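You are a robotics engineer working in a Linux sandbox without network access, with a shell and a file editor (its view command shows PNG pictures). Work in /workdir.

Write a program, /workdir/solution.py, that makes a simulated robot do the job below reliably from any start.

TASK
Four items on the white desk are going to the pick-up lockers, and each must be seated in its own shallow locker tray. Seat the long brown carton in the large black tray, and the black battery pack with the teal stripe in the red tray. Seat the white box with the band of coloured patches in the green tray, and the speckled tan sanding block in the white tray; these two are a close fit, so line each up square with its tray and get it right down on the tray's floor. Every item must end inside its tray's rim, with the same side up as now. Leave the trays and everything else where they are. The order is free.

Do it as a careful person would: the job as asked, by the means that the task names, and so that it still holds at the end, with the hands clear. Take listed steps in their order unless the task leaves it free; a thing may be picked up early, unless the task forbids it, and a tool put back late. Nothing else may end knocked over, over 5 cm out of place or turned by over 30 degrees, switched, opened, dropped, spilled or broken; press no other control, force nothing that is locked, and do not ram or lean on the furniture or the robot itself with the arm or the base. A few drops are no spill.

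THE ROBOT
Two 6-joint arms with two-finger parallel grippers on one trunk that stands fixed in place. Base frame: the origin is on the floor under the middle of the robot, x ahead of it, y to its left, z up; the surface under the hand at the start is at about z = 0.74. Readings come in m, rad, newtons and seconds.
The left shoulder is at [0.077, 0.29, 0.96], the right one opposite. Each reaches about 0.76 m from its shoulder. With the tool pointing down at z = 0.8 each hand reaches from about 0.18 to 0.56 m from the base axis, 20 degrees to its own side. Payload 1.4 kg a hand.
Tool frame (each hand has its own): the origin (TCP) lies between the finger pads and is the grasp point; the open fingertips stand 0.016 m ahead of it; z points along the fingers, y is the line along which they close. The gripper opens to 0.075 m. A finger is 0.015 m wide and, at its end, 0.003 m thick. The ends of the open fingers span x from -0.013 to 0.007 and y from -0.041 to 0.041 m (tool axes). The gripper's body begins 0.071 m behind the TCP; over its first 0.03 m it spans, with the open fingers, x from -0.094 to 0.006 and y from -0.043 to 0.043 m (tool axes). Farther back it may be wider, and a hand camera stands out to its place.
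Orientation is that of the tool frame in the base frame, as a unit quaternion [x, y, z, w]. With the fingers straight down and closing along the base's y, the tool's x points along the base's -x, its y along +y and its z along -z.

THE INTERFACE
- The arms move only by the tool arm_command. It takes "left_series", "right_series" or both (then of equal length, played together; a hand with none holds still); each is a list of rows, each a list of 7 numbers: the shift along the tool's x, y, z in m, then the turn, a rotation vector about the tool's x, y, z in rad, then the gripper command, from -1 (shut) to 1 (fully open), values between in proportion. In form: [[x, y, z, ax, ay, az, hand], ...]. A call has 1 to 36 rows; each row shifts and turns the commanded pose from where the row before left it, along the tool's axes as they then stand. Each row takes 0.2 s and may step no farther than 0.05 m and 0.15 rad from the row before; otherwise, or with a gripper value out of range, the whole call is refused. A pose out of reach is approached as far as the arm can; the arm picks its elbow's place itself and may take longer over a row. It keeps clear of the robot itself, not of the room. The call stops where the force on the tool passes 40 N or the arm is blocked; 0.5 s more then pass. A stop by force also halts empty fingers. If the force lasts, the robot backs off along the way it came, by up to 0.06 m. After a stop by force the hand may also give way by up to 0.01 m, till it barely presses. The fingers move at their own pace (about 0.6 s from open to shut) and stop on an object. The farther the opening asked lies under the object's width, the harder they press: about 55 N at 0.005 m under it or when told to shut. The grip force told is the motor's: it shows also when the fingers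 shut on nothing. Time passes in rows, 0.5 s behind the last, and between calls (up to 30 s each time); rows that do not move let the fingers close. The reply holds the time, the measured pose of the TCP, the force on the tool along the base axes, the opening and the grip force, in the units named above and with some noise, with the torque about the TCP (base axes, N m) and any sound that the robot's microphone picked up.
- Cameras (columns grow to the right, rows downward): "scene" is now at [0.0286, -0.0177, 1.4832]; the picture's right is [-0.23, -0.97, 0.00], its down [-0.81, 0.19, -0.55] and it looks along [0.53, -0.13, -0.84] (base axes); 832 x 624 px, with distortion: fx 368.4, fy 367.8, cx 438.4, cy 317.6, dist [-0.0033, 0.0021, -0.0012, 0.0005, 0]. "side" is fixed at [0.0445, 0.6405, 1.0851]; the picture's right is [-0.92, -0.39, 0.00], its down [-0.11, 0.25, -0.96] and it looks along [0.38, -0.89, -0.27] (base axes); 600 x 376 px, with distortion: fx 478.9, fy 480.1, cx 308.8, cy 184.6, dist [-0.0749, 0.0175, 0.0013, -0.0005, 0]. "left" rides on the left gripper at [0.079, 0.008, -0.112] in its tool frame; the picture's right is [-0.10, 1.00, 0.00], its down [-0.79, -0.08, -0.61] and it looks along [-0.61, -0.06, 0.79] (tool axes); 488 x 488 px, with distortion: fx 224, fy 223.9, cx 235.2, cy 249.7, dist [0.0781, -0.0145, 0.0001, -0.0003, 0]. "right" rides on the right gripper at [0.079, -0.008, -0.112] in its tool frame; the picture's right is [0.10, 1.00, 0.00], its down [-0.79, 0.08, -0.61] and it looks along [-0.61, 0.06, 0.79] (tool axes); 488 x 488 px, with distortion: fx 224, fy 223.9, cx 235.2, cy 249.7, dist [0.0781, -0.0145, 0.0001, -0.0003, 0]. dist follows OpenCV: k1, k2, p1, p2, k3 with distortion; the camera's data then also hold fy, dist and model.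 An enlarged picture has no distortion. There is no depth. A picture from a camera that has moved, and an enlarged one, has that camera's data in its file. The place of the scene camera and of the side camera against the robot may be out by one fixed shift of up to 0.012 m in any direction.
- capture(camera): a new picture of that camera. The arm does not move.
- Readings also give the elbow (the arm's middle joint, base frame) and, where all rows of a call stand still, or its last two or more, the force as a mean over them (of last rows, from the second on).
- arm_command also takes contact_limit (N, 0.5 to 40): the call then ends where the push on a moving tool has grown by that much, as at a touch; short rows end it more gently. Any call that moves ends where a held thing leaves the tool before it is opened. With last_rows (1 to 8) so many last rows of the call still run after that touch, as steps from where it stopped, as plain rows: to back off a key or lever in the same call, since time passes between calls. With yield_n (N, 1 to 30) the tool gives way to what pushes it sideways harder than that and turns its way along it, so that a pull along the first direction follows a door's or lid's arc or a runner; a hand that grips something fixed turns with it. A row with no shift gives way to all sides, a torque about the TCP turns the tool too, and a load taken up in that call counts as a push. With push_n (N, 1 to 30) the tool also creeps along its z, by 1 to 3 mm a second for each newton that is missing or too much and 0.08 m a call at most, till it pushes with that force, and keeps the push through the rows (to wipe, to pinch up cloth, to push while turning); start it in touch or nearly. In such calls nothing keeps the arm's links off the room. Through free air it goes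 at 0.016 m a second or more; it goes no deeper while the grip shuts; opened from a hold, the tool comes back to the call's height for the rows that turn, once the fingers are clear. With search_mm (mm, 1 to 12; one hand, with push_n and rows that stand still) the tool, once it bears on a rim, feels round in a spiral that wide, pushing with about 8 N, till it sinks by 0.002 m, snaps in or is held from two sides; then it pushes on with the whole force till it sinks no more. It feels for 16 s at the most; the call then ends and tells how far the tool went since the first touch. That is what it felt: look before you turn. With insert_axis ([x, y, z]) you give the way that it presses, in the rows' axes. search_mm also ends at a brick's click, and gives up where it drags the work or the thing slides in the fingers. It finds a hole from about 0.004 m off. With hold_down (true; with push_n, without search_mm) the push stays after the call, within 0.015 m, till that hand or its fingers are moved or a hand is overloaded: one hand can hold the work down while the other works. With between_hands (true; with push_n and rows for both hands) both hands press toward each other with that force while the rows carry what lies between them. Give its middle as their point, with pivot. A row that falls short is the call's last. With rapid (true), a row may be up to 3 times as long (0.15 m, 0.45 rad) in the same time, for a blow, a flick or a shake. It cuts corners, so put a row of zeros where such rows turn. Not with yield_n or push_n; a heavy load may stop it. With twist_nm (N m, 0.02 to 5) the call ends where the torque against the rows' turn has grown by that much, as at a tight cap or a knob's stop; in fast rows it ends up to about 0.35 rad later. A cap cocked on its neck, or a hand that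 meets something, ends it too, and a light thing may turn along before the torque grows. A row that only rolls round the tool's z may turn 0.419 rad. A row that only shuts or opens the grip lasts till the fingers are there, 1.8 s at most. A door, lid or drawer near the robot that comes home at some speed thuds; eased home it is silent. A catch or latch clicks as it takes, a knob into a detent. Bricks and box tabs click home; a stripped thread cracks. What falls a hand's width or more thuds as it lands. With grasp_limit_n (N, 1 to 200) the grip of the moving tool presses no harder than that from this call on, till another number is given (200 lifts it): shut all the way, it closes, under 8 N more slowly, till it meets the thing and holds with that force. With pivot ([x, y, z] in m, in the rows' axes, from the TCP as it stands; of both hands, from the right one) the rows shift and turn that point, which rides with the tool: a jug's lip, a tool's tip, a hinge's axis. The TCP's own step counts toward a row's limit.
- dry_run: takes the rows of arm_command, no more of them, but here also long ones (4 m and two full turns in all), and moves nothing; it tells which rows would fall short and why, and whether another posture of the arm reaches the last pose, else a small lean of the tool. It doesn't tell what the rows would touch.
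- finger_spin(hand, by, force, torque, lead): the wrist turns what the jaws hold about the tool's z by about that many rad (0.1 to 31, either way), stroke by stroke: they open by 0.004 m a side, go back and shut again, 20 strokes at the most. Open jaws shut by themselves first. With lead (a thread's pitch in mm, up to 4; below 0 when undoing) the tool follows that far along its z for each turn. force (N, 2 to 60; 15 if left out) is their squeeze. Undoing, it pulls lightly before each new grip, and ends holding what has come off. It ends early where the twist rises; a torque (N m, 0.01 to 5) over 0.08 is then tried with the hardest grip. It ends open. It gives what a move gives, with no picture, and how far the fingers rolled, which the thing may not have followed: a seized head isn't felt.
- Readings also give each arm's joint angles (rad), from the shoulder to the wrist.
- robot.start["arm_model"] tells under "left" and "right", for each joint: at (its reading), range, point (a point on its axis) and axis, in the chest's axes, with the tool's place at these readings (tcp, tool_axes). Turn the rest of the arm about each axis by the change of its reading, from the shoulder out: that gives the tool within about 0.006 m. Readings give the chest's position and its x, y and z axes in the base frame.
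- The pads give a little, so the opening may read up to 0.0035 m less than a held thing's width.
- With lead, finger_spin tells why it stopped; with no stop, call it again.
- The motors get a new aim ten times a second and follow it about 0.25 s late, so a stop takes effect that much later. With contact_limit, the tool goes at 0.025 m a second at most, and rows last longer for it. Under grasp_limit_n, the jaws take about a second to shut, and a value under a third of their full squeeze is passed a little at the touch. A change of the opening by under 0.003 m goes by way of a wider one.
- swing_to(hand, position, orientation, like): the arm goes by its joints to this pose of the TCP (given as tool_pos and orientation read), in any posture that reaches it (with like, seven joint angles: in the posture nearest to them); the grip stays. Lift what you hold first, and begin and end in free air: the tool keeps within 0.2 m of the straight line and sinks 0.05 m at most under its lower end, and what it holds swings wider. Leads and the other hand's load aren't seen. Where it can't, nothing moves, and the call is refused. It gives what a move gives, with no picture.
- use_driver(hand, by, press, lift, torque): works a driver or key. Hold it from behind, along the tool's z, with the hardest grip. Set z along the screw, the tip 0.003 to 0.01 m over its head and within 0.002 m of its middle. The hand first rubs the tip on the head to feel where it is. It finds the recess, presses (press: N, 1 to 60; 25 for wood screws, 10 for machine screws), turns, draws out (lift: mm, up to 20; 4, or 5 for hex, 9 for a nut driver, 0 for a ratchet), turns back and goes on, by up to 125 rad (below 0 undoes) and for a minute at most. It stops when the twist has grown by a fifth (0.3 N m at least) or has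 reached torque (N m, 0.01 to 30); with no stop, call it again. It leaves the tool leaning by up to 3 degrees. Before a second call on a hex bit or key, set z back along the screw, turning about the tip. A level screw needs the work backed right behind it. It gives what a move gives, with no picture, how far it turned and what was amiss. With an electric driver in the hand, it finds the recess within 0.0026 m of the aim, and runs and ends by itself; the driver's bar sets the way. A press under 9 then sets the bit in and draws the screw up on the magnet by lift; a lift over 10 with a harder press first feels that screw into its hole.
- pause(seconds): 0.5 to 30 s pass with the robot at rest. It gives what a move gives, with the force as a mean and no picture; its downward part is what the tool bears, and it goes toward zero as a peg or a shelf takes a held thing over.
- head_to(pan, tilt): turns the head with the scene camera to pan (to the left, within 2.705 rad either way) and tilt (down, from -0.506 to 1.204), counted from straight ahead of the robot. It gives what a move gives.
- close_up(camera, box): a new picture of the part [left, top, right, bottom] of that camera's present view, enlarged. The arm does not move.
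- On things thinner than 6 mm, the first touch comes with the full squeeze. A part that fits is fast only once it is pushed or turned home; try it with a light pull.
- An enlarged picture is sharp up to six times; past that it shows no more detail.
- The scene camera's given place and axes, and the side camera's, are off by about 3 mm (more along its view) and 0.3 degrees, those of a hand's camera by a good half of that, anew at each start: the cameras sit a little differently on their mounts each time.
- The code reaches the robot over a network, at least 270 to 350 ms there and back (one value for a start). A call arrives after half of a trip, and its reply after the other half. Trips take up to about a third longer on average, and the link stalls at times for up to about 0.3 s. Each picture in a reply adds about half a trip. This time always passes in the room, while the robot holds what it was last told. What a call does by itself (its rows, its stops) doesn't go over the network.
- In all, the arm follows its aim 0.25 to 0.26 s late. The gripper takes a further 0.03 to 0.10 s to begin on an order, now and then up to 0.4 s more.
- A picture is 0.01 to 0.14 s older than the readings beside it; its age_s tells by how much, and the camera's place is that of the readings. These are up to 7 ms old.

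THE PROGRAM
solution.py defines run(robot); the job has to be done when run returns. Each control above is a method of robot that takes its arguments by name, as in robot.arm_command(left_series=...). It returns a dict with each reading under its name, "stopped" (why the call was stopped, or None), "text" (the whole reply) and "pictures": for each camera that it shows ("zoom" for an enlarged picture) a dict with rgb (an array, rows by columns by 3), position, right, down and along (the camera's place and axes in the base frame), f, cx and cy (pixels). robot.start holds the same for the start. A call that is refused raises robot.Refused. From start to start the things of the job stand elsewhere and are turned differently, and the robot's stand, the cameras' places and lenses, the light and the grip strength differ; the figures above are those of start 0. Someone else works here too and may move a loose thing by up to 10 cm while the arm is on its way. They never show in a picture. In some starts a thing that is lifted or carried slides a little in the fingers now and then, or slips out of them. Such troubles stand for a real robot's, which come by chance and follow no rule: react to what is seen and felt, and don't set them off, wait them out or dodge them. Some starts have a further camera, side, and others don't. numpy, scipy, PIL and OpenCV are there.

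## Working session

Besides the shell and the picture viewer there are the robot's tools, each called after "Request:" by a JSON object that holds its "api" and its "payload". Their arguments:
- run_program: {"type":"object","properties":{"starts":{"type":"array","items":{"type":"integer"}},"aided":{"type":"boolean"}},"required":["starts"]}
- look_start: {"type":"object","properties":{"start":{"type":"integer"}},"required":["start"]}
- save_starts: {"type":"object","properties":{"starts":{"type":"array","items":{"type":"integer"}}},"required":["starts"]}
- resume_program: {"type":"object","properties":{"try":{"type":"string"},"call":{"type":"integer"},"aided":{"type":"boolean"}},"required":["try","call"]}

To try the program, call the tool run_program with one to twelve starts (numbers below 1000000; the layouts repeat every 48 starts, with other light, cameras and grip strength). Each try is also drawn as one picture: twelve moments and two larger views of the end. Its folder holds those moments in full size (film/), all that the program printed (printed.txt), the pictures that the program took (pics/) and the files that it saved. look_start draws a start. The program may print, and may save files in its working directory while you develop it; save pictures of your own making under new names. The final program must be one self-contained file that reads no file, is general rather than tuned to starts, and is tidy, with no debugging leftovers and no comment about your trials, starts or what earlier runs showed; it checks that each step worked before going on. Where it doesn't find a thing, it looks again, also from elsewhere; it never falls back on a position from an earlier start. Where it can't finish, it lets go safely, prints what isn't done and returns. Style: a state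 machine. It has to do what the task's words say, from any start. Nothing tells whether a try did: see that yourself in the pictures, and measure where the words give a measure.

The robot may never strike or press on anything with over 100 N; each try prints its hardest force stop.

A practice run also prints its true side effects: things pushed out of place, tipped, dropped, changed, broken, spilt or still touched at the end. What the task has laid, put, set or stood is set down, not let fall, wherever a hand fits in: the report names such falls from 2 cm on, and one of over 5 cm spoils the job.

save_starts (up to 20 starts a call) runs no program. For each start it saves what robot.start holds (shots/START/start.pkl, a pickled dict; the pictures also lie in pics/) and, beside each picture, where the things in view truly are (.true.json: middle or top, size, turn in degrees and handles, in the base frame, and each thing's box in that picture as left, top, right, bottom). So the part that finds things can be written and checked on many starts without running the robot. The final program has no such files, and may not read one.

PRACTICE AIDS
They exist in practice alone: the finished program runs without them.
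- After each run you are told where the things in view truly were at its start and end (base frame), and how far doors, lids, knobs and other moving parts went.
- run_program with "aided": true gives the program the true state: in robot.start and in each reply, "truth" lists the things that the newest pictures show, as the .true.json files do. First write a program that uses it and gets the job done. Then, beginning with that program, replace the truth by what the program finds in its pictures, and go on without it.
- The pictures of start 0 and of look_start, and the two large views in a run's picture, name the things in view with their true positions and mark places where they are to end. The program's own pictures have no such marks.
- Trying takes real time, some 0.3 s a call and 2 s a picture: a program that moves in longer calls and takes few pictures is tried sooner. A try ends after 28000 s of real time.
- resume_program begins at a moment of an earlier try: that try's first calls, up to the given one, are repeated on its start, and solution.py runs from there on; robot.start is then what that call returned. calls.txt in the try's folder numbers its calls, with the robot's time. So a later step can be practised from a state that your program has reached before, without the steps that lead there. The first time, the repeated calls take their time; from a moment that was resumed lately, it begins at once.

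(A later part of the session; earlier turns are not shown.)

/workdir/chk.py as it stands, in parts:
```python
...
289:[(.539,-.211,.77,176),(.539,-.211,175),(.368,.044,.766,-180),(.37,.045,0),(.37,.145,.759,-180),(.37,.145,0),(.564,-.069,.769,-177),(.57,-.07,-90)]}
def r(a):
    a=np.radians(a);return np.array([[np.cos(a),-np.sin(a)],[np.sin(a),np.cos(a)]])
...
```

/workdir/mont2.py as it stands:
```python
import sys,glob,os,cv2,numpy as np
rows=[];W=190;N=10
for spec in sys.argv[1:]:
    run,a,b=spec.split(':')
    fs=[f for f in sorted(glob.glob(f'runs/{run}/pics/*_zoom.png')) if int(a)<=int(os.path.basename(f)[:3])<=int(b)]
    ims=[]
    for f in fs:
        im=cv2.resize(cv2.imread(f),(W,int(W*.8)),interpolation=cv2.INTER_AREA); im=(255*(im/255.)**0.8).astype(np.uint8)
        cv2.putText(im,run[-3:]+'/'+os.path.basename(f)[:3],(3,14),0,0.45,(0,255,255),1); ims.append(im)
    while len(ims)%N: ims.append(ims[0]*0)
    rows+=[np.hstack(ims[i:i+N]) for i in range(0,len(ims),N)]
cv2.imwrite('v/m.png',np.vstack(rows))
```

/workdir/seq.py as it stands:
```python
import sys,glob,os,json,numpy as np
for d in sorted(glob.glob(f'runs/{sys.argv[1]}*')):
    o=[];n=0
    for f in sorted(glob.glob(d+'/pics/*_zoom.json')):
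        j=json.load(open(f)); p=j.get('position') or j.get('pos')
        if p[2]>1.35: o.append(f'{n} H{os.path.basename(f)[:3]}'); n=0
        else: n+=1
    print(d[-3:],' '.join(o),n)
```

Request:
{"api": "run_program", "payload": {"starts": [302,306,312,314,316,320,322,323,325,327]}}

```text
start 302: the program ran to its end; ended at 526 s after 303 calls; force stops 0; side effects: none; picture: runs/037_start302/film.png
truly, at the start (base frame, m): small carton middle [0.391, -0.107, 0.766], turned -3.0 degrees; scrap tray top [0.45, -0.233, 0.744], turned 3.0 degrees; box of colour swatches middle [0.512, 0.061, 0.762], turned -3.0 degrees; pass tray top [0.37, 0.045, 0.744], turned 0.0 degrees; sanding block middle [0.618, 0.159, 0.755], turned -19.0 degrees; bearing tray top [0.37, 0.145, 0.744], turned 0.0 degrees; battery pack middle [0.668, 0.058, 0.765], turned -97.0 degrees; reject tray top [0.657, -0.06, 0.744], turned -56.0 degrees; bearing tray middle [0.37, 0.145, 0.748], turned 0.0 degrees; left tent flap middle [0.361, -0.577, 1.138], turned to 0.0 degrees (shut 0.0, open 88.0); printed feather ornament middle [0.467, 0.327, 0.804], turned -30.0 degrees; pass tray middle [0.37, 0.045, 0.748], turned 0.0 degrees; left tent hem middle [0.361, -0.578, 0.78], turned to 0.0 degrees (shut 0.0, open 88.0); computer mouse middle [0.515, 0.4, 0.763], turned -65.0 degrees; hair spray can cap middle [0.485, 0.5, 0.963], turned -82.0 degrees; hair spray can middle [0.485, 0.5, 0.855], turned -82.0 degrees
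truly, at the end (base frame, m): small carton middle [0.452, -0.223, 0.77], turned 2.0 degrees; box of colour swatches middle [0.369, 0.043, 0.766], turned 0.0 degrees; pass tray top [0.37, 0.045, 0.744], turned 0.0 degrees; sanding block middle [0.375, 0.145, 0.759], turned 0.0 degrees; bearing tray top [0.374, 0.145, 0.744], turned 0.0 degrees; battery pack middle [0.658, -0.058, 0.769], turned -145.0 degrees; reject tray top [0.657, -0.06, 0.744], turned -56.0 degrees; left tent flap middle [0.361, -0.577, 1.138], turned to 0.0 degrees (shut 0.0, open 88.0); hair spray can cap middle [0.485, 0.5, 0.963], turned -82.0 degrees; left tent hem middle [0.361, -0.578, 0.78], turned to 0.0 degrees (shut 0.0, open 88.0); hair spray can middle [0.485, 0.5, 0.855], turned -82.0 degrees; left tent left zip middle [0.351, -0.358, 1.413], slid to 0.0 (shut 0.0, open 0.637); printed feather ornament middle [0.467, 0.327, 0.804], turned -30.0 degrees
truly, parts that move: left tent flap turns from 0 (shut) to 88 (open) degrees: 0 at the start, 0 to 0 on the way, 0 at the end; left tent hem turns from 0 (shut) to 88 (open) degrees: 0 at the start, 0 to 0 on the way, 0 at the end; left tent left zip slides from 0 (shut) to 637 (open) mm: 0 at the start, 0 to 0 on the way, 0 at the end; table lamp switch turns from -19 (shut) to 19 (open) degrees: 19 at the start, 19 to 19 on the way, 19 at the end
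All four items are seated.

start 306: the program ran to its end; ended at 568 s after 335 calls; force stops 0; side effects: none; picture: runs/037_start306/film.png
truly, at the start (base frame, m): small carton middle [0.381, -0.131, 0.766], turned -170.0 degrees; scrap tray top [0.36, -0.281, 0.744], turned -13.0 degrees; box of colour swatches middle [0.47, -0.015, 0.762], turned -52.0 degrees; pass tray top [0.305, -0.01, 0.744], turned -171.0 degrees; sanding block middle [0.484, 0.113, 0.755], turned 20.0 degrees; bearing tray top [0.338, 0.1, 0.744], turned 7.0 degrees; battery pack middle [0.591, 0.068, 0.765], turned 6.0 degrees; reject tray top [0.61, -0.136, 0.744], turned 168.0 degrees; scrap tray middle [0.36, -0.281, 0.75], turned -13.0 degrees; pass tray middle [0.305, -0.01, 0.748], turned -171.0 degrees; bearing tray middle [0.338, 0.1, 0.748], turned 7.0 degrees; printed feather ornament middle [0.417, 0.277, 0.804], turned -30.0 degrees; reject tray middle [0.61, -0.136, 0.748], turned 168.0 degrees; hair spray can cap middle [0.435, 0.45, 0.963], turned -82.0 degrees; computer mouse middle [0.465, 0.35, 0.763], turned -65.0 degrees; hair spray can middle [0.435, 0.45, 0.855], turned -82.0 degrees
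truly, at the end (base frame, m): small carton middle [0.361, -0.275, 0.77], turned 167.0 degrees; scrap tray top [0.36, -0.281, 0.744], turned -13.0 degrees; box of colour swatches middle [0.304, -0.01, 0.766], turned -171.0 degrees; pass tray top [0.305, -0.01, 0.744], turned -171.0 degrees; sanding block middle [0.342, 0.101, 0.759], turned 7.0 degrees; bearing tray top [0.342, 0.1, 0.744], turned 7.0 degrees; battery pack middle [0.61, -0.134, 0.769], turned -102.0 degrees; reject tray top [0.61, -0.136, 0.744], turned 168.0 degrees; left tent flap middle [0.311, -0.627, 1.138], turned to 0.0 degrees (shut 0.0, open 88.0); hair spray can cap middle [0.435, 0.45, 0.963], turned -82.0 degrees; hair spray can middle [0.435, 0.45, 0.855], turned -82.0 degrees; left tent hem middle [0.311, -0.628, 0.78], turned to 0.0 degrees (shut 0.0, open 88.0); scrap tray middle [0.36, -0.281, 0.75], turned -13.0 degrees; printed feather ornament middle [0.417, 0.277, 0.804], turned -30.0 degrees; padded mailer middle [0.511, 0.528, 0.843], turned -38.0 degrees; padded mailer middle [0.517, 0.531, 0.848], turned -38.0 degrees
truly, parts that move: left tent flap turns from 0 (shut) to 88 (open) degrees: 0 at the start, 0 to 0 on the way, 0 at the end; left tent hem turns from 0 (shut) to 88 (open) degrees: 0 at the start, 0 to 0 on the way, 0 at the end; table lamp switch turns from -19 (shut) to 19 (open) degrees: 19 at the start, 19 to 19 on the way, 19 at the end
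All four items are seated.

start 312: the program ran to its end; ended at 503 s after 290 calls; force stops 0; side effects: none; picture: runs/037_start312/film.png
truly, at the start (base frame, m): small carton middle [0.383, -0.155, 0.766], turned 179.0 degrees; scrap tray top [0.446, -0.284, 0.744], turned -180.0 degrees; box of colour swatches middle [0.513, -0.008, 0.762], turned -3.0 degrees; pass tray top [0.37, -0.005, 0.744], turned 0.0 degrees; sanding block middle [0.534, 0.096, 0.755], turned 14.0 degrees; bearing tray top [0.37, 0.095, 0.744], turned 0.0 degrees; battery pack middle [0.671, -0.04, 0.765], turned -122.0 degrees; reject tray top [0.631, -0.177, 0.744], turned -170.0 degrees; bearing tray middle [0.37, 0.095, 0.748], turned 0.0 degrees; pass tray middle [0.37, -0.005, 0.748], turned 0.0 degrees; scrap tray middle [0.446, -0.284, 0.75], turned -180.0 degrees; printed feather ornament middle [0.467, 0.277, 0.804], turned -30.0 degrees; reject tray middle [0.631, -0.177, 0.748], turned -170.0 degrees; computer mouse middle [0.515, 0.35, 0.763], turned -65.0 degrees
truly, at the end (base frame, m): small carton middle [0.447, -0.276, 0.77], turned -180.0 degrees; scrap tray top [0.446, -0.284, 0.744], turned -180.0 degrees; box of colour swatches middle [0.369, -0.004, 0.766], turned 0.0 degrees; pass tray top [0.37, -0.005, 0.744], turned 0.0 degrees; sanding block middle [0.37, 0.094, 0.759], turned 1.0 degrees; bearing tray top [0.372, 0.094, 0.744], turned 1.0 degrees; battery pack middle [0.629, -0.178, 0.769], turned -85.0 degrees; reject tray top [0.631, -0.177, 0.744], turned -170.0 degrees; left tent flap middle [0.361, -0.627, 1.138], turned to 0.0 degrees (shut 0.0, open 88.0); hair spray can cap middle [0.485, 0.45, 0.963], turned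 -82.0 degrees; left tent hem middle [0.361, -0.628, 0.78], turned to 0.0 degrees (shut 0.0, open 88.0); hair spray can middle [0.485, 0.45, 0.855], turned -82.0 degrees; printed feather ornament middle [0.467, 0.277, 0.804], turned -30.0 degrees
truly, parts that move: left tent flap turns from 0 (shut) to 88 (open) degrees: 0 at the start, 0 to 0 on the way, 0 at the end; left tent hem turns from 0 (shut) to 88 (open) degrees: 0 at the start, 0 to 0 on the way, 0 at the end; table lamp switch turns from -19 (shut) to 19 (open) degrees: 19 at the start, 19 to 19 on the way, 19 at the end
All four items are seated.

start 314: the program ran to its end; ended at 459 s after 268 calls; force stops 0; side effects: none; picture: runs/037_start314/film.png
truly, at the start (base frame, m): small carton middle [0.384, -0.003, 0.766], turned 11.0 degrees; scrap tray top [0.425, -0.154, 0.744], turned 175.0 degrees; box of colour swatches middle [0.504, 0.101, 0.762], turned -180.0 degrees; pass tray top [0.37, 0.095, 0.744], turned 0.0 degrees; sanding block middle [0.516, 0.207, 0.755], turned 170.0 degrees; bearing tray top [0.37, 0.195, 0.744], turned 0.0 degrees; battery pack middle [0.648, 0.189, 0.765], turned -145.0 degrees; reject tray top [0.621, -0.033, 0.744], turned 137.0 degrees; scrap tray middle [0.425, -0.154, 0.75], turned 175.0 degrees; bearing tray middle [0.37, 0.195, 0.748], turned 0.0 degrees; pass tray middle [0.37, 0.095, 0.748], turned 0.0 degrees; printed feather ornament middle [0.467, 0.377, 0.804], turned -30.0 degrees; reject tray middle [0.621, -0.033, 0.748], turned 137.0 degrees; hair spray can cap middle [0.485, 0.55, 0.963], turned -82.0 degrees; computer mouse middle [0.515, 0.45, 0.763], turned -65.0 degrees
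truly, at the end (base frame, m): small carton middle [0.425, -0.154, 0.77], turned -5.0 degrees; scrap tray top [0.425, -0.154, 0.744], turned 175.0 degrees; box of colour swatches middle [0.37, 0.095, 0.766], turned 180.0 degrees; pass tray top [0.37, 0.095, 0.744], turned 0.0 degrees; sanding block middle [0.37, 0.194, 0.759], turned -180.0 degrees; bearing tray top [0.371, 0.195, 0.744], turned 0.0 degrees; battery pack middle [0.62, -0.034, 0.769], turned -134.0 degrees; reject tray top [0.621, -0.033, 0.744], turned 137.0 degrees; left tent flap middle [0.361, -0.527, 1.138], turned to 0.0 degrees (shut 0.0, open 88.0); hair spray can cap middle [0.485, 0.55, 0.963], turned -82.0 degrees; left tent hem middle [0.361, -0.528, 0.78], turned to 0.0 degrees (shut 0.0, open 88.0); printed feather ornament middle [0.467, 0.377, 0.804], turned -30.0 degrees; hair spray can middle [0.485, 0.55, 0.855], turned -82.0 degrees; bearing tray middle [0.371, 0.195, 0.748], turned 0.0 degrees
truly, parts that move: left tent flap turns from 0 (shut) to 88 (open) degrees: 0 at the start, 0 to 0 on the way, 0 at the end; left tent hem turns from 0 (shut) to 88 (open) degrees: 0 at the start, 0 to 0 on the way, 0 at the end; table lamp switch turns from -19 (shut) to 19 (open) degrees: 19 at the start, 19 to 19 on the way, 19 at the end
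All four items are seated.

start 316: the program ran to its end; ended at 543 s after 317 calls; force stops 0; side effects: none; picture: runs/037_start316/film.png
truly, at the start (base frame, m): small carton middle [0.358, -0.121, 0.766], turned -179.0 degrees; scrap tray top [0.34, -0.263, 0.744], turned -168.0 degrees; box of colour swatches middle [0.493, 0.011, 0.762], turned -36.0 degrees; pass tray top [0.308, -0.01, 0.744], turned -17.0 degrees; sanding block middle [0.443, 0.118, 0.755], turned -9.0 degrees; bearing tray top [0.295, 0.114, 0.744], turned -1.0 degrees; battery pack middle [0.61, 0.084, 0.765], turned 166.0 degrees; reject tray top [0.538, -0.219, 0.744], turned 17.0 degrees; bearing tray middle [0.295, 0.114, 0.748], turned -1.0 degrees; printed feather ornament middle [0.417, 0.277, 0.804], turned -30.0 degrees; pass tray middle [0.308, -0.01, 0.748], turned -17.0 degrees; scrap tray middle [0.34, -0.263, 0.75], turned -168.0 degrees; computer mouse middle [0.465, 0.35, 0.763], turned -65.0 degrees; hair spray can cap middle [0.435, 0.45, 0.963], turned -82.0 degrees; reject tray middle [0.538, -0.219, 0.748], turned 17.0 degrees; hair spray can middle [0.435, 0.45, 0.855], turned -82.0 degrees
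truly, at the end (base frame, m): small carton middle [0.342, -0.264, 0.77], turned -168.0 degrees; scrap tray top [0.34, -0.263, 0.744], turned -168.0 degrees; box of colour swatches middle [0.308, -0.011, 0.766], turned -17.0 degrees; pass tray top [0.308, -0.01, 0.744], turned -17.0 degrees; sanding block middle [0.298, 0.114, 0.759], turned -2.0 degrees; bearing tray top [0.297, 0.114, 0.744], turned -2.0 degrees; battery pack middle [0.534, -0.223, 0.769], turned 106.0 degrees; reject tray top [0.538, -0.219, 0.744], turned 17.0 degrees; left tent flap middle [0.311, -0.627, 1.138], turned to 0.0 degrees (shut 0.0, open 88.0); hair spray can cap middle [0.435, 0.45, 0.963], turned -82.0 degrees; hair spray can middle [0.435, 0.45, 0.855], turned -82.0 degrees; left tent hem middle [0.311, -0.628, 0.78], turned to 0.0 degrees (shut 0.0, open 88.0); printed feather ornament middle [0.417, 0.277, 0.804], turned -30.0 degrees; scrap tray middle [0.34, -0.263, 0.75], turned -168.0 degrees; padded mailer middle [0.511, 0.528, 0.843], turned -38.0 degrees; padded mailer middle [0.517, 0.531, 0.848], turned -38.0 degrees
truly, parts that move: left tent flap turns from 0 (shut) to 88 (open) degrees: 0 at the start, 0 to 0 on the way, 0 at the end; left tent hem turns from 0 (shut) to 88 (open) degrees: 0 at the start, 0 to 0 on the way, 0 at the end; table lamp switch turns from -19 (shut) to 19 (open) degrees: 19 at the start, 19 to 19 on the way, 19 at the end
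All four items are seated.

start 320: the program ran to its end; ended at 789 s after 443 calls; force stops 0; side effects: none; picture: runs/037_start320/film.png
truly, at the start (base frame, m): small carton middle [0.475, -0.117, 0.766], turned 9.0 degrees; scrap tray top [0.511, -0.283, 0.744], turned -169.0 degrees; box of colour swatches middle [0.497, 0.0, 0.762], turned 1.0 degrees; pass tray top [0.37, -0.005, 0.744], turned 0.0 degrees; sanding block middle [0.543, 0.109, 0.755], turned -17.0 degrees; bearing tray top [0.37, 0.095, 0.744], turned 0.0 degrees; battery pack middle [0.67, 0.108, 0.765], turned -164.0 degrees; reject tray top [0.681, -0.145, 0.744], turned 87.0 degrees; bearing tray middle [0.37, 0.095, 0.748], turned 0.0 degrees; pass tray middle [0.37, -0.005, 0.748], turned 0.0 degrees; printed feather ornament middle [0.467, 0.277, 0.804], turned -30.0 degrees; scrap tray middle [0.511, -0.283, 0.75], turned -169.0 degrees; computer mouse middle [0.515, 0.35, 0.763], turned -65.0 degrees; hair spray can cap middle [0.485, 0.45, 0.963], turned -82.0 degrees; hair spray can middle [0.485, 0.45, 0.855], turned -82.0 degrees
truly, at the end (base frame, m): small carton middle [0.509, -0.277, 0.77], turned 11.0 degrees; scrap tray top [0.511, -0.283, 0.744], turned -169.0 degrees; box of colour swatches middle [0.367, -0.007, 0.766], turned 0.0 degrees; pass tray top [0.37, -0.005, 0.744], turned 0.0 degrees; sanding block middle [0.374, 0.091, 0.759], turned -1.0 degrees; bearing tray top [0.374, 0.094, 0.744], turned 0.0 degrees; battery pack middle [0.675, -0.145, 0.769], turned 174.0 degrees; reject tray top [0.681, -0.145, 0.744], turned 87.0 degrees; left tent flap middle [0.361, -0.627, 1.138], turned to 0.0 degrees (shut 0.0, open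 88.0); hair spray can cap middle [0.485, 0.45, 0.963], turned -82.0 degrees; hair spray can middle [0.485, 0.45, 0.855], turned -82.0 degrees; left tent hem middle [0.361, -0.628, 0.78], turned to 0.0 degrees (shut 0.0, open 88.0); printed feather ornament middle [0.467, 0.277, 0.804], turned -30.0 degrees
truly, parts that move: left tent flap turns from 0 (shut) to 88 (open) degrees: 0 at the start, 0 to 0 on the way, 0 at the end; left tent hem turns from 0 (shut) to 88 (open) degrees: 0 at the start, 0 to 0 on the way, 0 at the end; table lamp switch turns from -19 (shut) to 19 (open) degrees: 19 at the start, 19 to 19 on the way, 19 at the end
All four items are seated.

start 322: the program ran to its end; ended at 540 s after 317 calls; force stops 0; side effects: none; picture: runs/037_start322/film.png
truly, at the start (base frame, m): small carton middle [0.399, -0.067, 0.766], turned 9.0 degrees; scrap tray top [0.404, -0.2, 0.744], turned -4.0 degrees; box of colour swatches middle [0.538, 0.067, 0.762], turned 11.0 degrees; pass tray top [0.37, 0.045, 0.744], turned 0.0 degrees; sanding block middle [0.654, 0.154, 0.755], turned -179.0 degrees; bearing tray top [0.384, 0.165, 0.744], turned 180.0 degrees; battery pack middle [0.667, -0.018, 0.765], turned -159.0 degrees; reject tray top [0.57, -0.07, 0.744], turned -90.0 degrees; scrap tray middle [0.404, -0.2, 0.75], turned -4.0 degrees; bearing tray middle [0.384, 0.165, 0.748], turned 180.0 degrees; pass tray middle [0.37, 0.045, 0.748], turned 0.0 degrees; printed feather ornament middle [0.467, 0.327, 0.804], turned -30.0 degrees; reject tray middle [0.57, -0.07, 0.748], turned -90.0 degrees; computer mouse middle [0.515, 0.4, 0.763], turned -65.0 degrees; hair spray can middle [0.485, 0.5, 0.855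], turned -82.0 degrees; left tent hem middle [0.361, -0.578, 0.78], turned to 0.0 degrees (shut 0.0, open 88.0)
truly, at the end (base frame, m): small carton middle [0.406, -0.201, 0.77], turned -4.0 degrees; scrap tray top [0.404, -0.2, 0.744], turned -4.0 degrees; box of colour swatches middle [0.37, 0.045, 0.766], turned 0.0 degrees; pass tray top [0.37, 0.045, 0.744], turned 0.0 degrees; sanding block middle [0.384, 0.164, 0.759], turned -180.0 degrees; bearing tray top [0.385, 0.165, 0.744], turned -180.0 degrees; battery pack middle [0.572, -0.069, 0.769], turned 180.0 degrees; reject tray top [0.57, -0.07, 0.744], turned -90.0 degrees; left tent flap middle [0.361, -0.577, 1.138], turned to 0.0 degrees (shut 0.0, open 88.0); hair spray can cap middle [0.485, 0.5, 0.963], turned -82.0 degrees; left tent hem middle [0.361, -0.578, 0.78], turned to 0.0 degrees (shut 0.0, open 88.0); hair spray can middle [0.485, 0.5, 0.855], turned -82.0 degrees; printed feather ornament middle [0.467, 0.327, 0.804], turned -30.0 degrees
truly, parts that move: left tent hem turns from 0 (shut) to 88 (open) degrees: 0 at the start, 0 to 0 on the way, 0 at the end; left tent flap turns from 0 (shut) to 88 (open) degrees: 0 at the start, 0 to 0 on the way, 0 at the end; table lamp switch turns from -19 (shut) to 19 (open) degrees: 19 at the start, 19 to 19 on the way, 19 at the end
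All four items are seated.

start 323: the program ran to its end; ended at 509 s after 314 calls; force stops 0; side effects: none; picture: runs/037_start323/film.png
truly, at the start (base frame, m): small carton middle [0.455, -0.093, 0.766], turned -177.0 degrees; scrap tray top [0.42, -0.21, 0.744], turned 0.0 degrees; box of colour swatches middle [0.505, 0.052, 0.762], turned -175.0 degrees; pass tray top [0.37, 0.045, 0.744], turned 0.0 degrees; sanding block middle [0.56, 0.16, 0.755], turned 5.0 degrees; bearing tray top [0.37, 0.145, 0.744], turned 0.0 degrees; battery pack middle [0.626, 0.072, 0.765], turned 76.0 degrees; reject tray top [0.678, -0.057, 0.744], turned -12.0 degrees; bearing tray middle [0.37, 0.145, 0.748], turned 0.0 degrees; pass tray middle [0.37, 0.045, 0.748], turned 0.0 degrees; scrap tray middle [0.42, -0.21, 0.75], turned 0.0 degrees; printed feather ornament middle [0.467, 0.327, 0.804], turned -30.0 degrees; computer mouse middle [0.515, 0.4, 0.763], turned -65.0 degrees; hair spray can cap middle [0.485, 0.5, 0.963], turned -82.0 degrees; hair spray can middle [0.485, 0.5, 0.855], turned -82.0 degrees
truly, at the end (base frame, m): small carton middle [0.422, -0.211, 0.77], turned 180.0 degrees; scrap tray top [0.42, -0.21, 0.744], turned 0.0 degrees; box of colour swatches middle [0.369, 0.044, 0.766], turned 180.0 degrees; pass tray top [0.37, 0.045, 0.744], turned 0.0 degrees; sanding block middle [0.372, 0.145, 0.759], turned 1.0 degrees; bearing tray top [0.372, 0.145, 0.744], turned 1.0 degrees; battery pack middle [0.674, -0.055, 0.769], turned 78.0 degrees; reject tray top [0.679, -0.057, 0.744], turned -12.0 degrees; left tent flap middle [0.361, -0.577, 1.138], turned to 0.0 degrees (shut 0.0, open 88.0); hair spray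 can cap middle [0.485, 0.5, 0.963], turned -82.0 degrees; left tent hem middle [0.361, -0.578, 0.78], turned to 0.0 degrees (shut 0.0, open 88.0); hair spray can middle [0.485, 0.5, 0.855], turned -82.0 degrees; printed feather ornament middle [0.467, 0.327, 0.804], turned -30.0 degrees
truly, parts that move: left tent flap turns from 0 (shut) to 88 (open) degrees: 0 at the start, 0 to 0 on the way, 0 at the end; left tent left zip slides from 0 (shut) to 637 (open) mm: 0 at the start, 0 to 0 on the way, 0 at the end; left tent hem turns from 0 (shut) to 88 (open) degrees: 0 at the start, 0 to 0 on the way, 0 at the end; table lamp switch turns from -19 (shut) to 19 (open) degrees: 19 at the start, 19 to 19 on the way, 19 at the end
All four items are seated.

start 325: the program ran to its end; ended at 592 s after 353 calls; force stops 0; side effects: none; picture: runs/037_start325/film.png
truly, at the start (base frame, m): small carton middle [0.36, -0.079, 0.766], turned 5.0 degrees; scrap tray top [0.398, -0.227, 0.744], turned 26.0 degrees; box of colour swatches middle [0.519, 0.052, 0.762], turned 168.0 degrees; pass tray top [0.37, 0.045, 0.744], turned 0.0 degrees; sanding block middle [0.596, 0.159, 0.755], turned -32.0 degrees; bearing tray top [0.37, 0.145, 0.744], turned 0.0 degrees; battery pack middle [0.639, 0.052, 0.765], turned -91.0 degrees; reject tray top [0.67, -0.079, 0.744], turned -88.0 degrees; bearing tray middle [0.37, 0.145, 0.748], turned 0.0 degrees; pass tray middle [0.37, 0.045, 0.748], turned 0.0 degrees; scrap tray middle [0.398, -0.227, 0.75], turned 26.0 degrees; printed feather ornament middle [0.467, 0.327, 0.804], turned -30.0 degrees; computer mouse middle [0.515, 0.4, 0.763], turned -65.0 degrees; hair spray can cap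 middle [0.485, 0.5, 0.963], turned -82.0 degrees; hair spray can middle [0.485, 0.5, 0.855], turned -82.0 degrees; reject tray middle [0.67, -0.079, 0.748], turned -88.0 degrees
truly, at the end (base frame, m): small carton middle [0.397, -0.225, 0.77], turned 26.0 degrees; scrap tray top [0.398, -0.227, 0.744], turned 26.0 degrees; box of colour swatches middle [0.369, 0.047, 0.766], turned 180.0 degrees; pass tray top [0.37, 0.045, 0.744], turned 0.0 degrees; sanding block middle [0.371, 0.147, 0.759], turned 0.0 degrees; bearing tray top [0.372, 0.145, 0.744], turned 0.0 degrees; battery pack middle [0.656, -0.077, 0.769], turned -175.0 degrees; reject tray top [0.664, -0.079, 0.744], turned -86.0 degrees; left tent flap middle [0.361, -0.577, 1.138], turned to 0.0 degrees (shut 0.0, open 88.0); hair spray can cap middle [0.485, 0.5, 0.963], turned -82.0 degrees; left tent hem middle [0.361, -0.578, 0.78], turned to 0.0 degrees (shut 0.0, open 88.0); hair spray can middle [0.485, 0.5, 0.855], turned -82.0 degrees; printed feather ornament middle [0.467, 0.327, 0.804], turned -30.0 degrees
truly, parts that move: left tent flap turns from 0 (shut) to 88 (open) degrees: 0 at the start, 0 to 0 on the way, 0 at the end; left tent hem turns from 0 (shut) to 88 (open) degrees: 0 at the start, 0 to 0 on the way, 0 at the end; table lamp switch turns from -19 (shut) to 19 (open) degrees: 19 at the start, 19 to 19 on the way, 19 at the end
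All four items are seated.

start 327: the program ran to its end; ended at 623 s after 360 calls; force stops 0; side effects: none; picture: runs/037_start327/film.png
truly, at the start (base frame, m): small carton middle [0.447, -0.123, 0.766], turned -19.0 degrees; scrap tray top [0.455, -0.259, 0.744], turned 2.0 degrees; box of colour swatches middle [0.56, -0.005, 0.762], turned 0.0 degrees; pass tray top [0.42, -0.005, 0.744], turned 0.0 degrees; sanding block middle [0.601, 0.109, 0.755], turned -147.0 degrees; bearing tray top [0.408, 0.099, 0.744], turned 179.0 degrees; battery pack middle [0.705, -0.024, 0.765], turned -61.0 degrees; reject tray top [0.692, -0.17, 0.744], turned -34.0 degrees; bearing tray middle [0.408, 0.099, 0.748], turned 179.0 degrees; pass tray middle [0.42, -0.005, 0.748], turned 0.0 degrees; scrap tray middle [0.455, -0.259, 0.75], turned 2.0 degrees; printed feather ornament middle [0.517, 0.277, 0.804], turned -30.0 degrees; computer mouse middle [0.565, 0.35, 0.763], turned -65.0 degrees; reject tray middle [0.692, -0.17, 0.748], turned -34.0 degrees; hair spray can cap middle [0.535, 0.45, 0.963], turned -82.0 degrees; hair spray can middle [0.535, 0.45, 0.855], turned -82.0 degrees
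truly, at the end (base frame, m): small carton middle [0.456, -0.26, 0.77], turned 1.0 degrees; scrap tray top [0.455, -0.259, 0.744], turned 2.0 degrees; box of colour swatches middle [0.421, -0.007, 0.766], turned 0.0 degrees; pass tray top [0.42, -0.005, 0.744], turned 0.0 degrees; sanding block middle [0.408, 0.098, 0.759], turned 179.0 degrees; bearing tray top [0.41, 0.098, 0.744], turned 179.0 degrees; battery pack middle [0.687, -0.172, 0.769], turned -124.0 degrees; reject tray top [0.692, -0.17, 0.744], turned -34.0 degrees; left tent flap middle [0.411, -0.627, 1.138], turned to 0.0 degrees (shut 0.0, open 88.0); hair spray can cap middle [0.535, 0.45, 0.963], turned -82.0 degrees; left tent hem middle [0.411, -0.628, 0.78], turned to 0.0 degrees (shut 0.0, open 88.0); hair spray can middle [0.535, 0.45, 0.855], turned -82.0 degrees
truly, parts that move: left tent flap turns from 0 (shut) to 88 (open) degrees: 0 at the start, 0 to 0 on the way, 0 at the end; left tent hem turns from 0 (shut) to 88 (open) degrees: 0 at the start, 0 to 0 on the way, 0 at the end; table lamp switch turns from -19 (shut) to 19 (open) degrees: 19 at the start, 19 to 19 on the way, 19 at the end
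All four items are seated.
```

```bash
cd /workdir && cat > chk37.py <<'E'
src=open('chk.py').read()
R='''R={302:[(.452,-.223,.77,2),(.45,-.233,3),(.369,.043,.766,0),(.37,.045,0),(.375,.145,.759,0),(.374,.145,0),(.658,-.058,.769,-145),(.657,-.06,-56)],
306:[(.361,-.275,.77,167),(.36,-.281,-13),(.304,-.01,.766,-171),(.305,-.01,-171),(.342,.101,.759,7),(.342,.1,7),(.61,-.134,.769,-102),(.61,-.136,168)],
312:[(.447,-.276,.77,-180),(.446,-.284,-180),(.369,-.004,.766,0),(.37,-.005,0),(.37,.094,.759,1),(.372,.094,1),(.629,-.178,.769,-85),(.631,-.177,-170)],
314:[(.425,-.154,.77,-5),(.425,-.154,175),(.37,.095,.766,180),(.37,.095,0),(.37,.194,.759,-180),(.371,.195,0),(.62,-.034,.769,-134),(.621,-.033,137)],
316:[(.342,-.264,.77,-168),(.34,-.263,-168),(.308,-.011,.766,-17),(.308,-.01,-17),(.298,.114,.759,-2),(.297,.114,-2),(.534,-.223,.769,106),(.538,-.219,17)],
320:[(.509,-.277,.77,11),(.511,-.283,-169),(.367,-.007,.766,0),(.37,-.005,0),(.374,.091,.759,-1),(.374,.094,0),(.675,-.145,.769,174),(.681,-.145,87)],
322:[(.406,-.201,.77,-4),(.404,-.2,-4),(.37,.045,.766,0),(.37,.045,0),(.384,.164,.759,-180),(.385,.165,-180),(.572,-.069,.769,180),(.57,-.07,-90)],
323:[(.422,-.211,.77,180),(.42,-.21,0),(.369,.044,.766,180),(.37,.045,0),(.372,.145,.759,1),(.372,.145,1),(.674,-.055,.769,78),(.679,-.057,-12)],
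325:[(.397,-.225,.77,26),(.398,-.227,26),(.369,.047,.766,180),(.37,.045,0),(.371,.147,.759,0),(.372,.145,0),(.656,-.077,.769,-175),(.664,-.079,-86)],
327:[(.456,-.26,.77,1),(.455,-.259,2),(.421,-.007,.766,0),(.42,-.005,0),(.408,.098,.759,179),(.41,.098,179),(.687,-.172,.769,-124),(.692,-.17,-34)]}
'''
a=src.index('R={');b=src.index('def r(a)')
exec(src[:a]+R+src[b:])
E
python chk37.py; python seq.py 037; cmp solution.py final_035.py && echo same
```

```text
302 carton room 11.7 dz 0 | box room 5.0 dz 0 | block room 1.0 dz 0 | battery room 6.4 dz 0
306 carton room 16.6 dz 0 | box room 6.0 dz 0 | block room 1.9 dz 0 | battery room 7.0 dz 0
312 carton room 15.0 dz 0 | box room 6.0 dz 0 | block room 0.0 dz 0 | battery room 5.0 dz 0
314 carton room 17.0 dz 0 | box room 7.0 dz 0 | block room 1.0 dz 0 | battery room 6.9 dz 0
316 carton room 15.3 dz 0 | box room 6.0 dz 0 | block room 1.0 dz 0 | battery room 5.7 dz 0
320 carton room 16.2 dz 0 | box room 4.0 dz 0 | block room 1.5 dz 0 | battery room 1.0 dz 0
322 carton room 14.9 dz 0 | box room 7.0 dz 0 | block room 1.0 dz 0 | battery room 7.0 dz 0
323 carton room 15.0 dz 0 | box room 6.0 dz 0 | block room 2.0 dz 0 | battery room 8.1 dz 0
325 carton room 17.0 dz 0 | box room 5.0 dz 0 | block room 1.0 dz 0 | battery room 0.5 dz 0
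327 carton room 15.5 dz 0 | box room 5.0 dz 0 | block room 0.0 dz 0 | battery room 4.5 dz 0
302 0 H011 0 H019 12 H104 17 H199 9 H240 4 H262 14 H343 0
306 0 H011 0 H018 16 H110 14 H197 2 H216 15 H290 16 H376 0
312 0 H011 0 H018 11 H092 14 H178 13 H246 13 H329 0
314 0 H012 0 H019 11 H089 13 H161 12 H222 14 H306 0
316 0 H011 0 H019 13 H104 14 H183 13 H248 20 H357 0
320 0 H012 0 H019 12 H101 2 H126 15 H215 12 H282 3 H325 14 H405 14 H490 0
322 0 H011 0 H018 1 H036 14 H116 17 H207 12 H280 13 H356 0
323 0 H011 0 H018 11 H095 15 H190 11 H252 13 H354 0
325 0 H012 0 H019 12 H097 17 H190 1 H207 15 H294 17 H394 0
327 0 H012 0 H020 2 H046 11 H121 15 H213 13 H287 16 H400 0
same
```

```bash
cd /workdir && python mont2.py 037_start302:199:262 037_start306:197:216 037_start320:101:126 037_start320:282:325 037_start320:325:405 037_start322:18:36 037_start325:190:207 037_start327:20:46 037_start316:248:357; cp v/m.png v/m1.png; for s in 302 320; do echo $s; python - <<E
import glob,os
fs=sorted(os.path.basename(f)[:3] for f in glob.glob('runs/037_start$s/pics/*_zoom.png'))
c=[l.split() for l in open('runs/037_start$s/calls.txt')]
z=iter(fs);o=[]
for l in c:
    o.append(('['+next(z)+'@'+l[0]+']') if l[3]=='close_up' else l[3][0])
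t=''.join(o);a=t.index('[199' if $s==302 else '[282');print(t[a:a+260])
E
done
```

```text
302
[199@169]aap[204@173]apap[209@178]ap[213@181]appapapap[223@191]apap[229@196]ap[232@199]ap[235@202]ap[238@205][239@206][240@207]ap[244@210]ap[247@213]ap[250@216]aapapap[259@224]ap[262@227]aap[267@231]apappap[275@239]apapap[283@246]apapapap[292@255]apapap[300@26
320
[282@246]aap[286@250]aapaappap[297@260]apapapapap[309@271]apapapapappaap[325@286]aapp[331@291]apapp[337@297]apap[342@302]apapapappap[355@314]appap[361@320]ap[364@323]app[368@327]app[373@331]ap[376@334]ap[379@337]ap[382@340]apapap[389@347]ap[392@350]aapapap[401
```

View /workdir/v/m1.png

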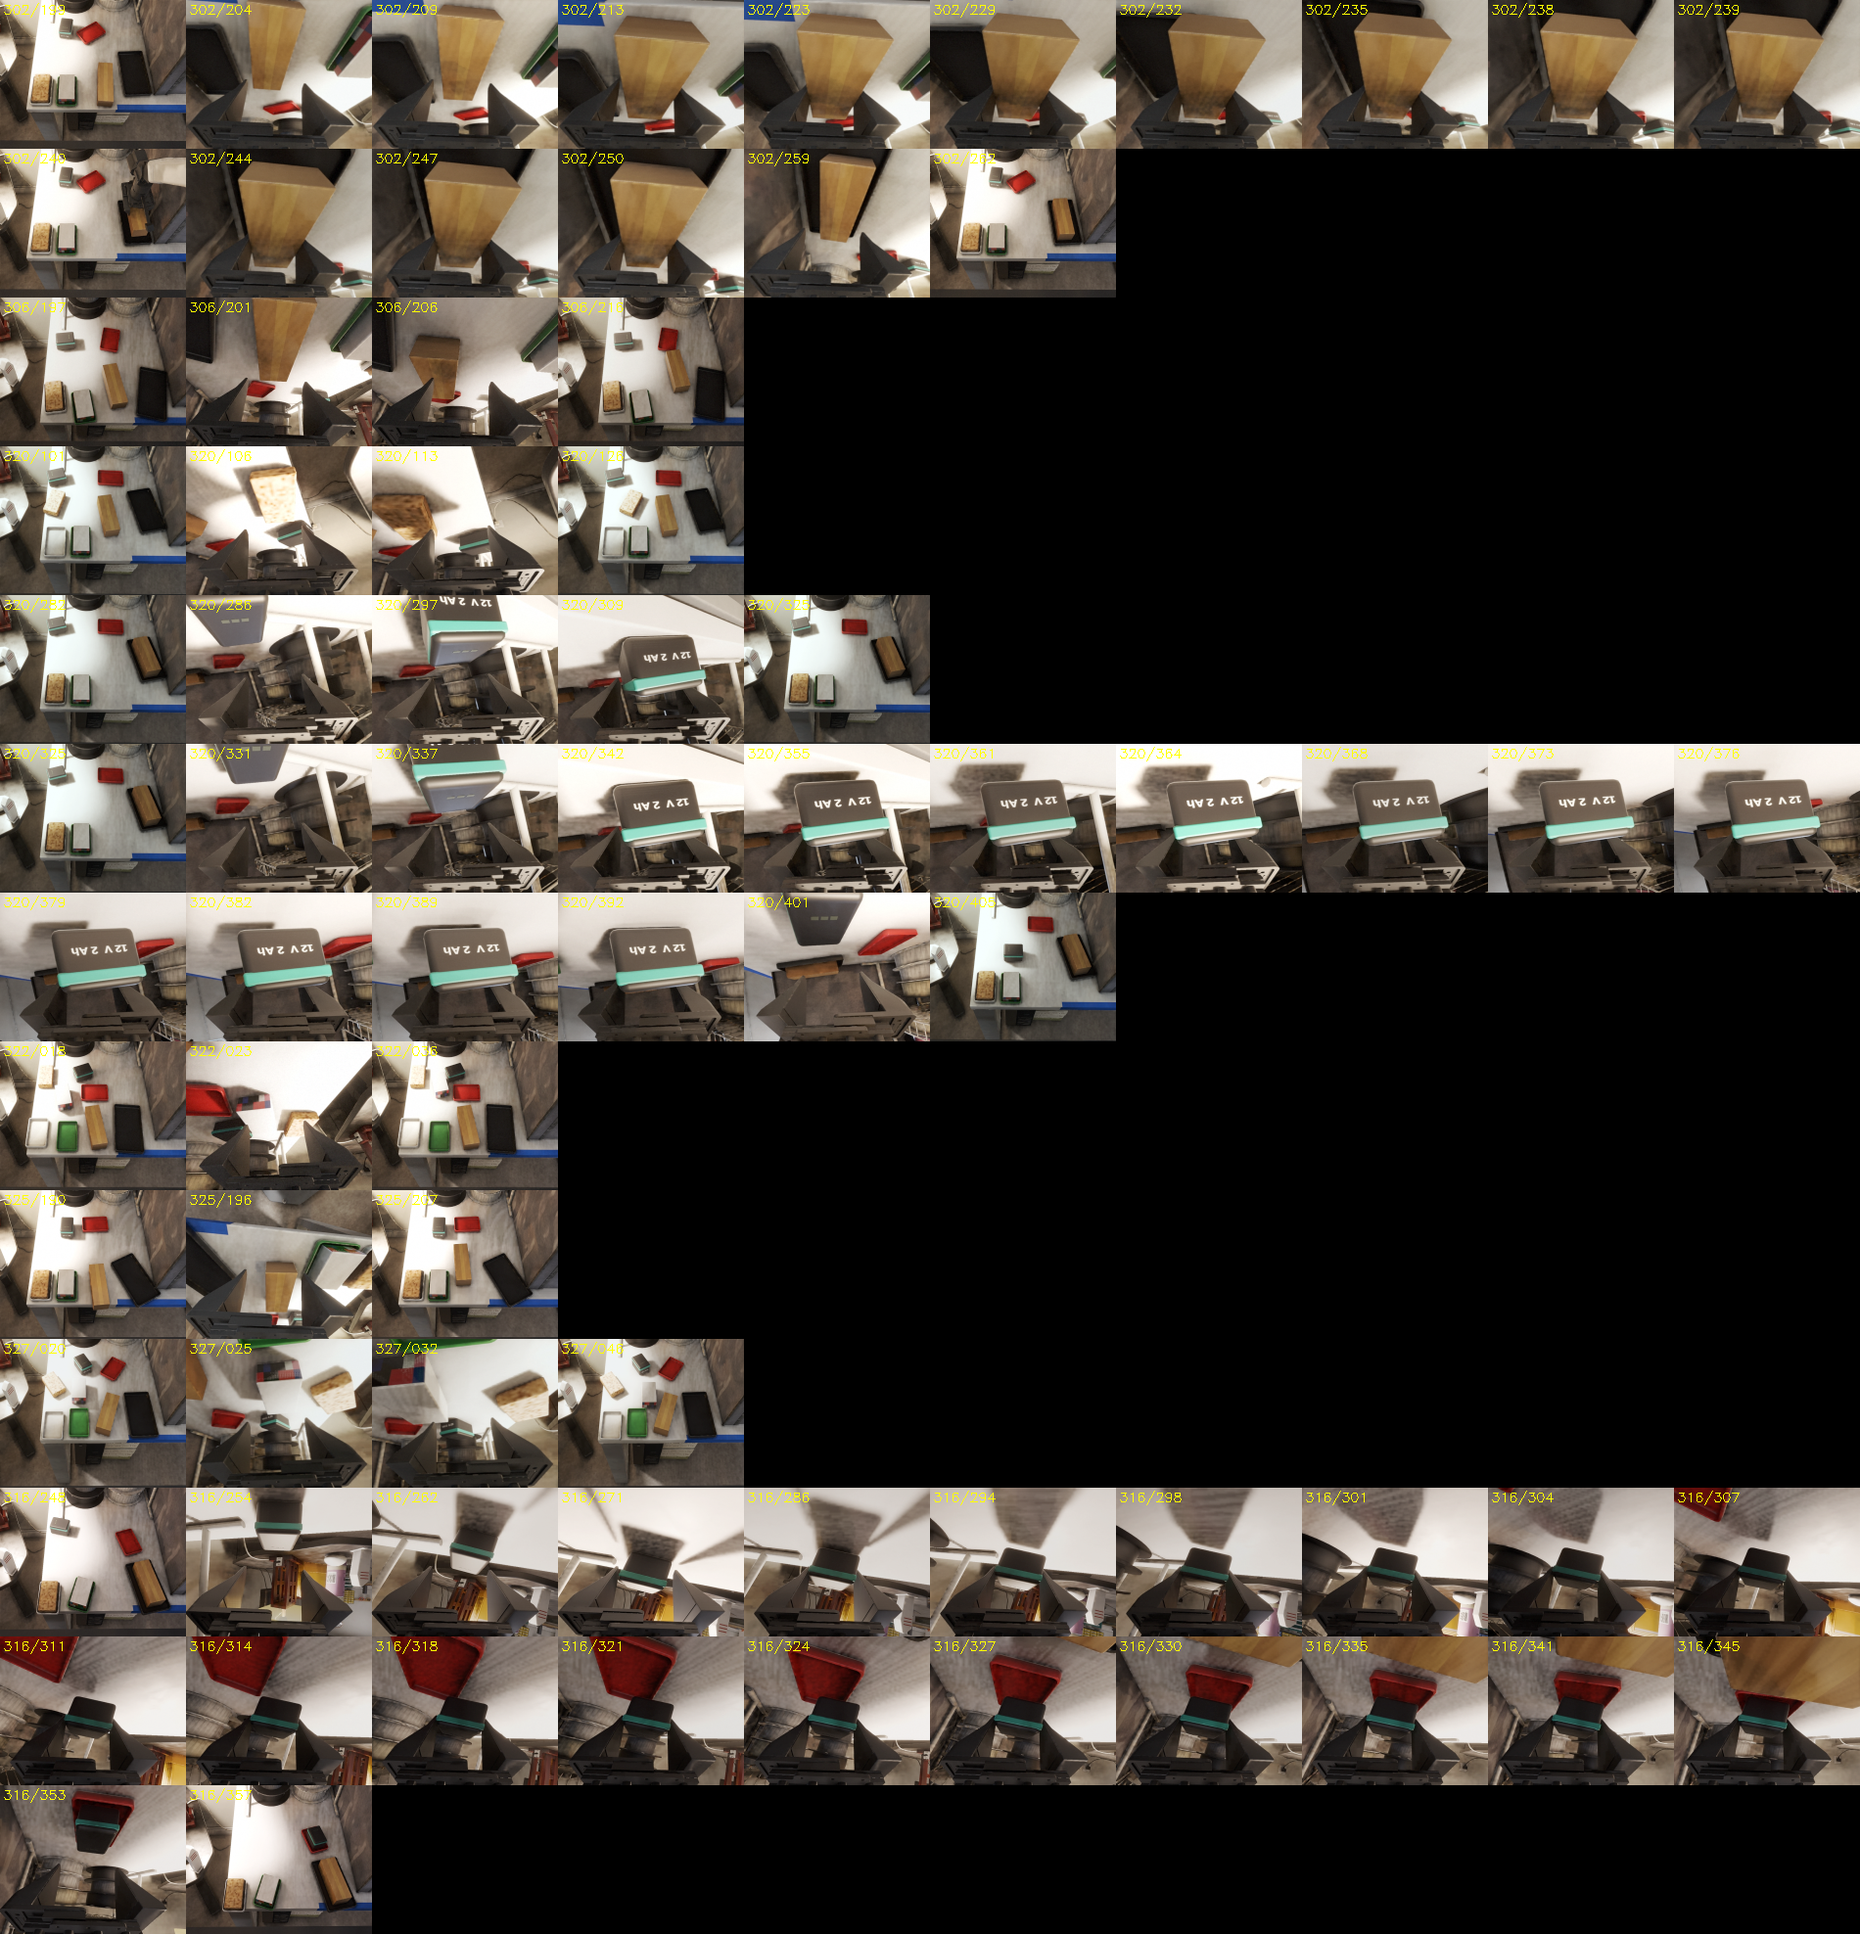

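```bash
cd /workdir && cmp solution.py runs/037_start327/solution.py && echo identical-to-tested; grep -nEi "open\(|pickle|imread|imwrite|np\.load|np\.save|truth|aided|debug|TODO|start [0-9]|trial" solution.py; sed -n 1,25p solution.py
```

```text
identical-to-tested
"""Seat four items in their locker trays.

The head camera maps the desk.  A hand camera, matched against that map, tells where the hand
and the item in it truly are, and the arm is steered by it.  A state machine moves one item at
a time and ends only when a last survey shows every item seated.
"""
import itertools
from collections import Counter
from dataclasses import dataclass

import cv2
import numpy as np
from scipy.spatial.transform import Rotation

DESK_Z = 0.74
TRAY_WALL = 0.003
TRAY_FLOOR = 0.004
UP = np.array([0.0, 0.0, 1.0])


@dataclass(frozen=True)
class Shape:
    """Length, width and height of a thing, the radii of its upright, upper and lower edges, how far its
    colour tells it from its surroundings (0 to 1), and the heights of lines that run round its sides."""
    size: tuple
```

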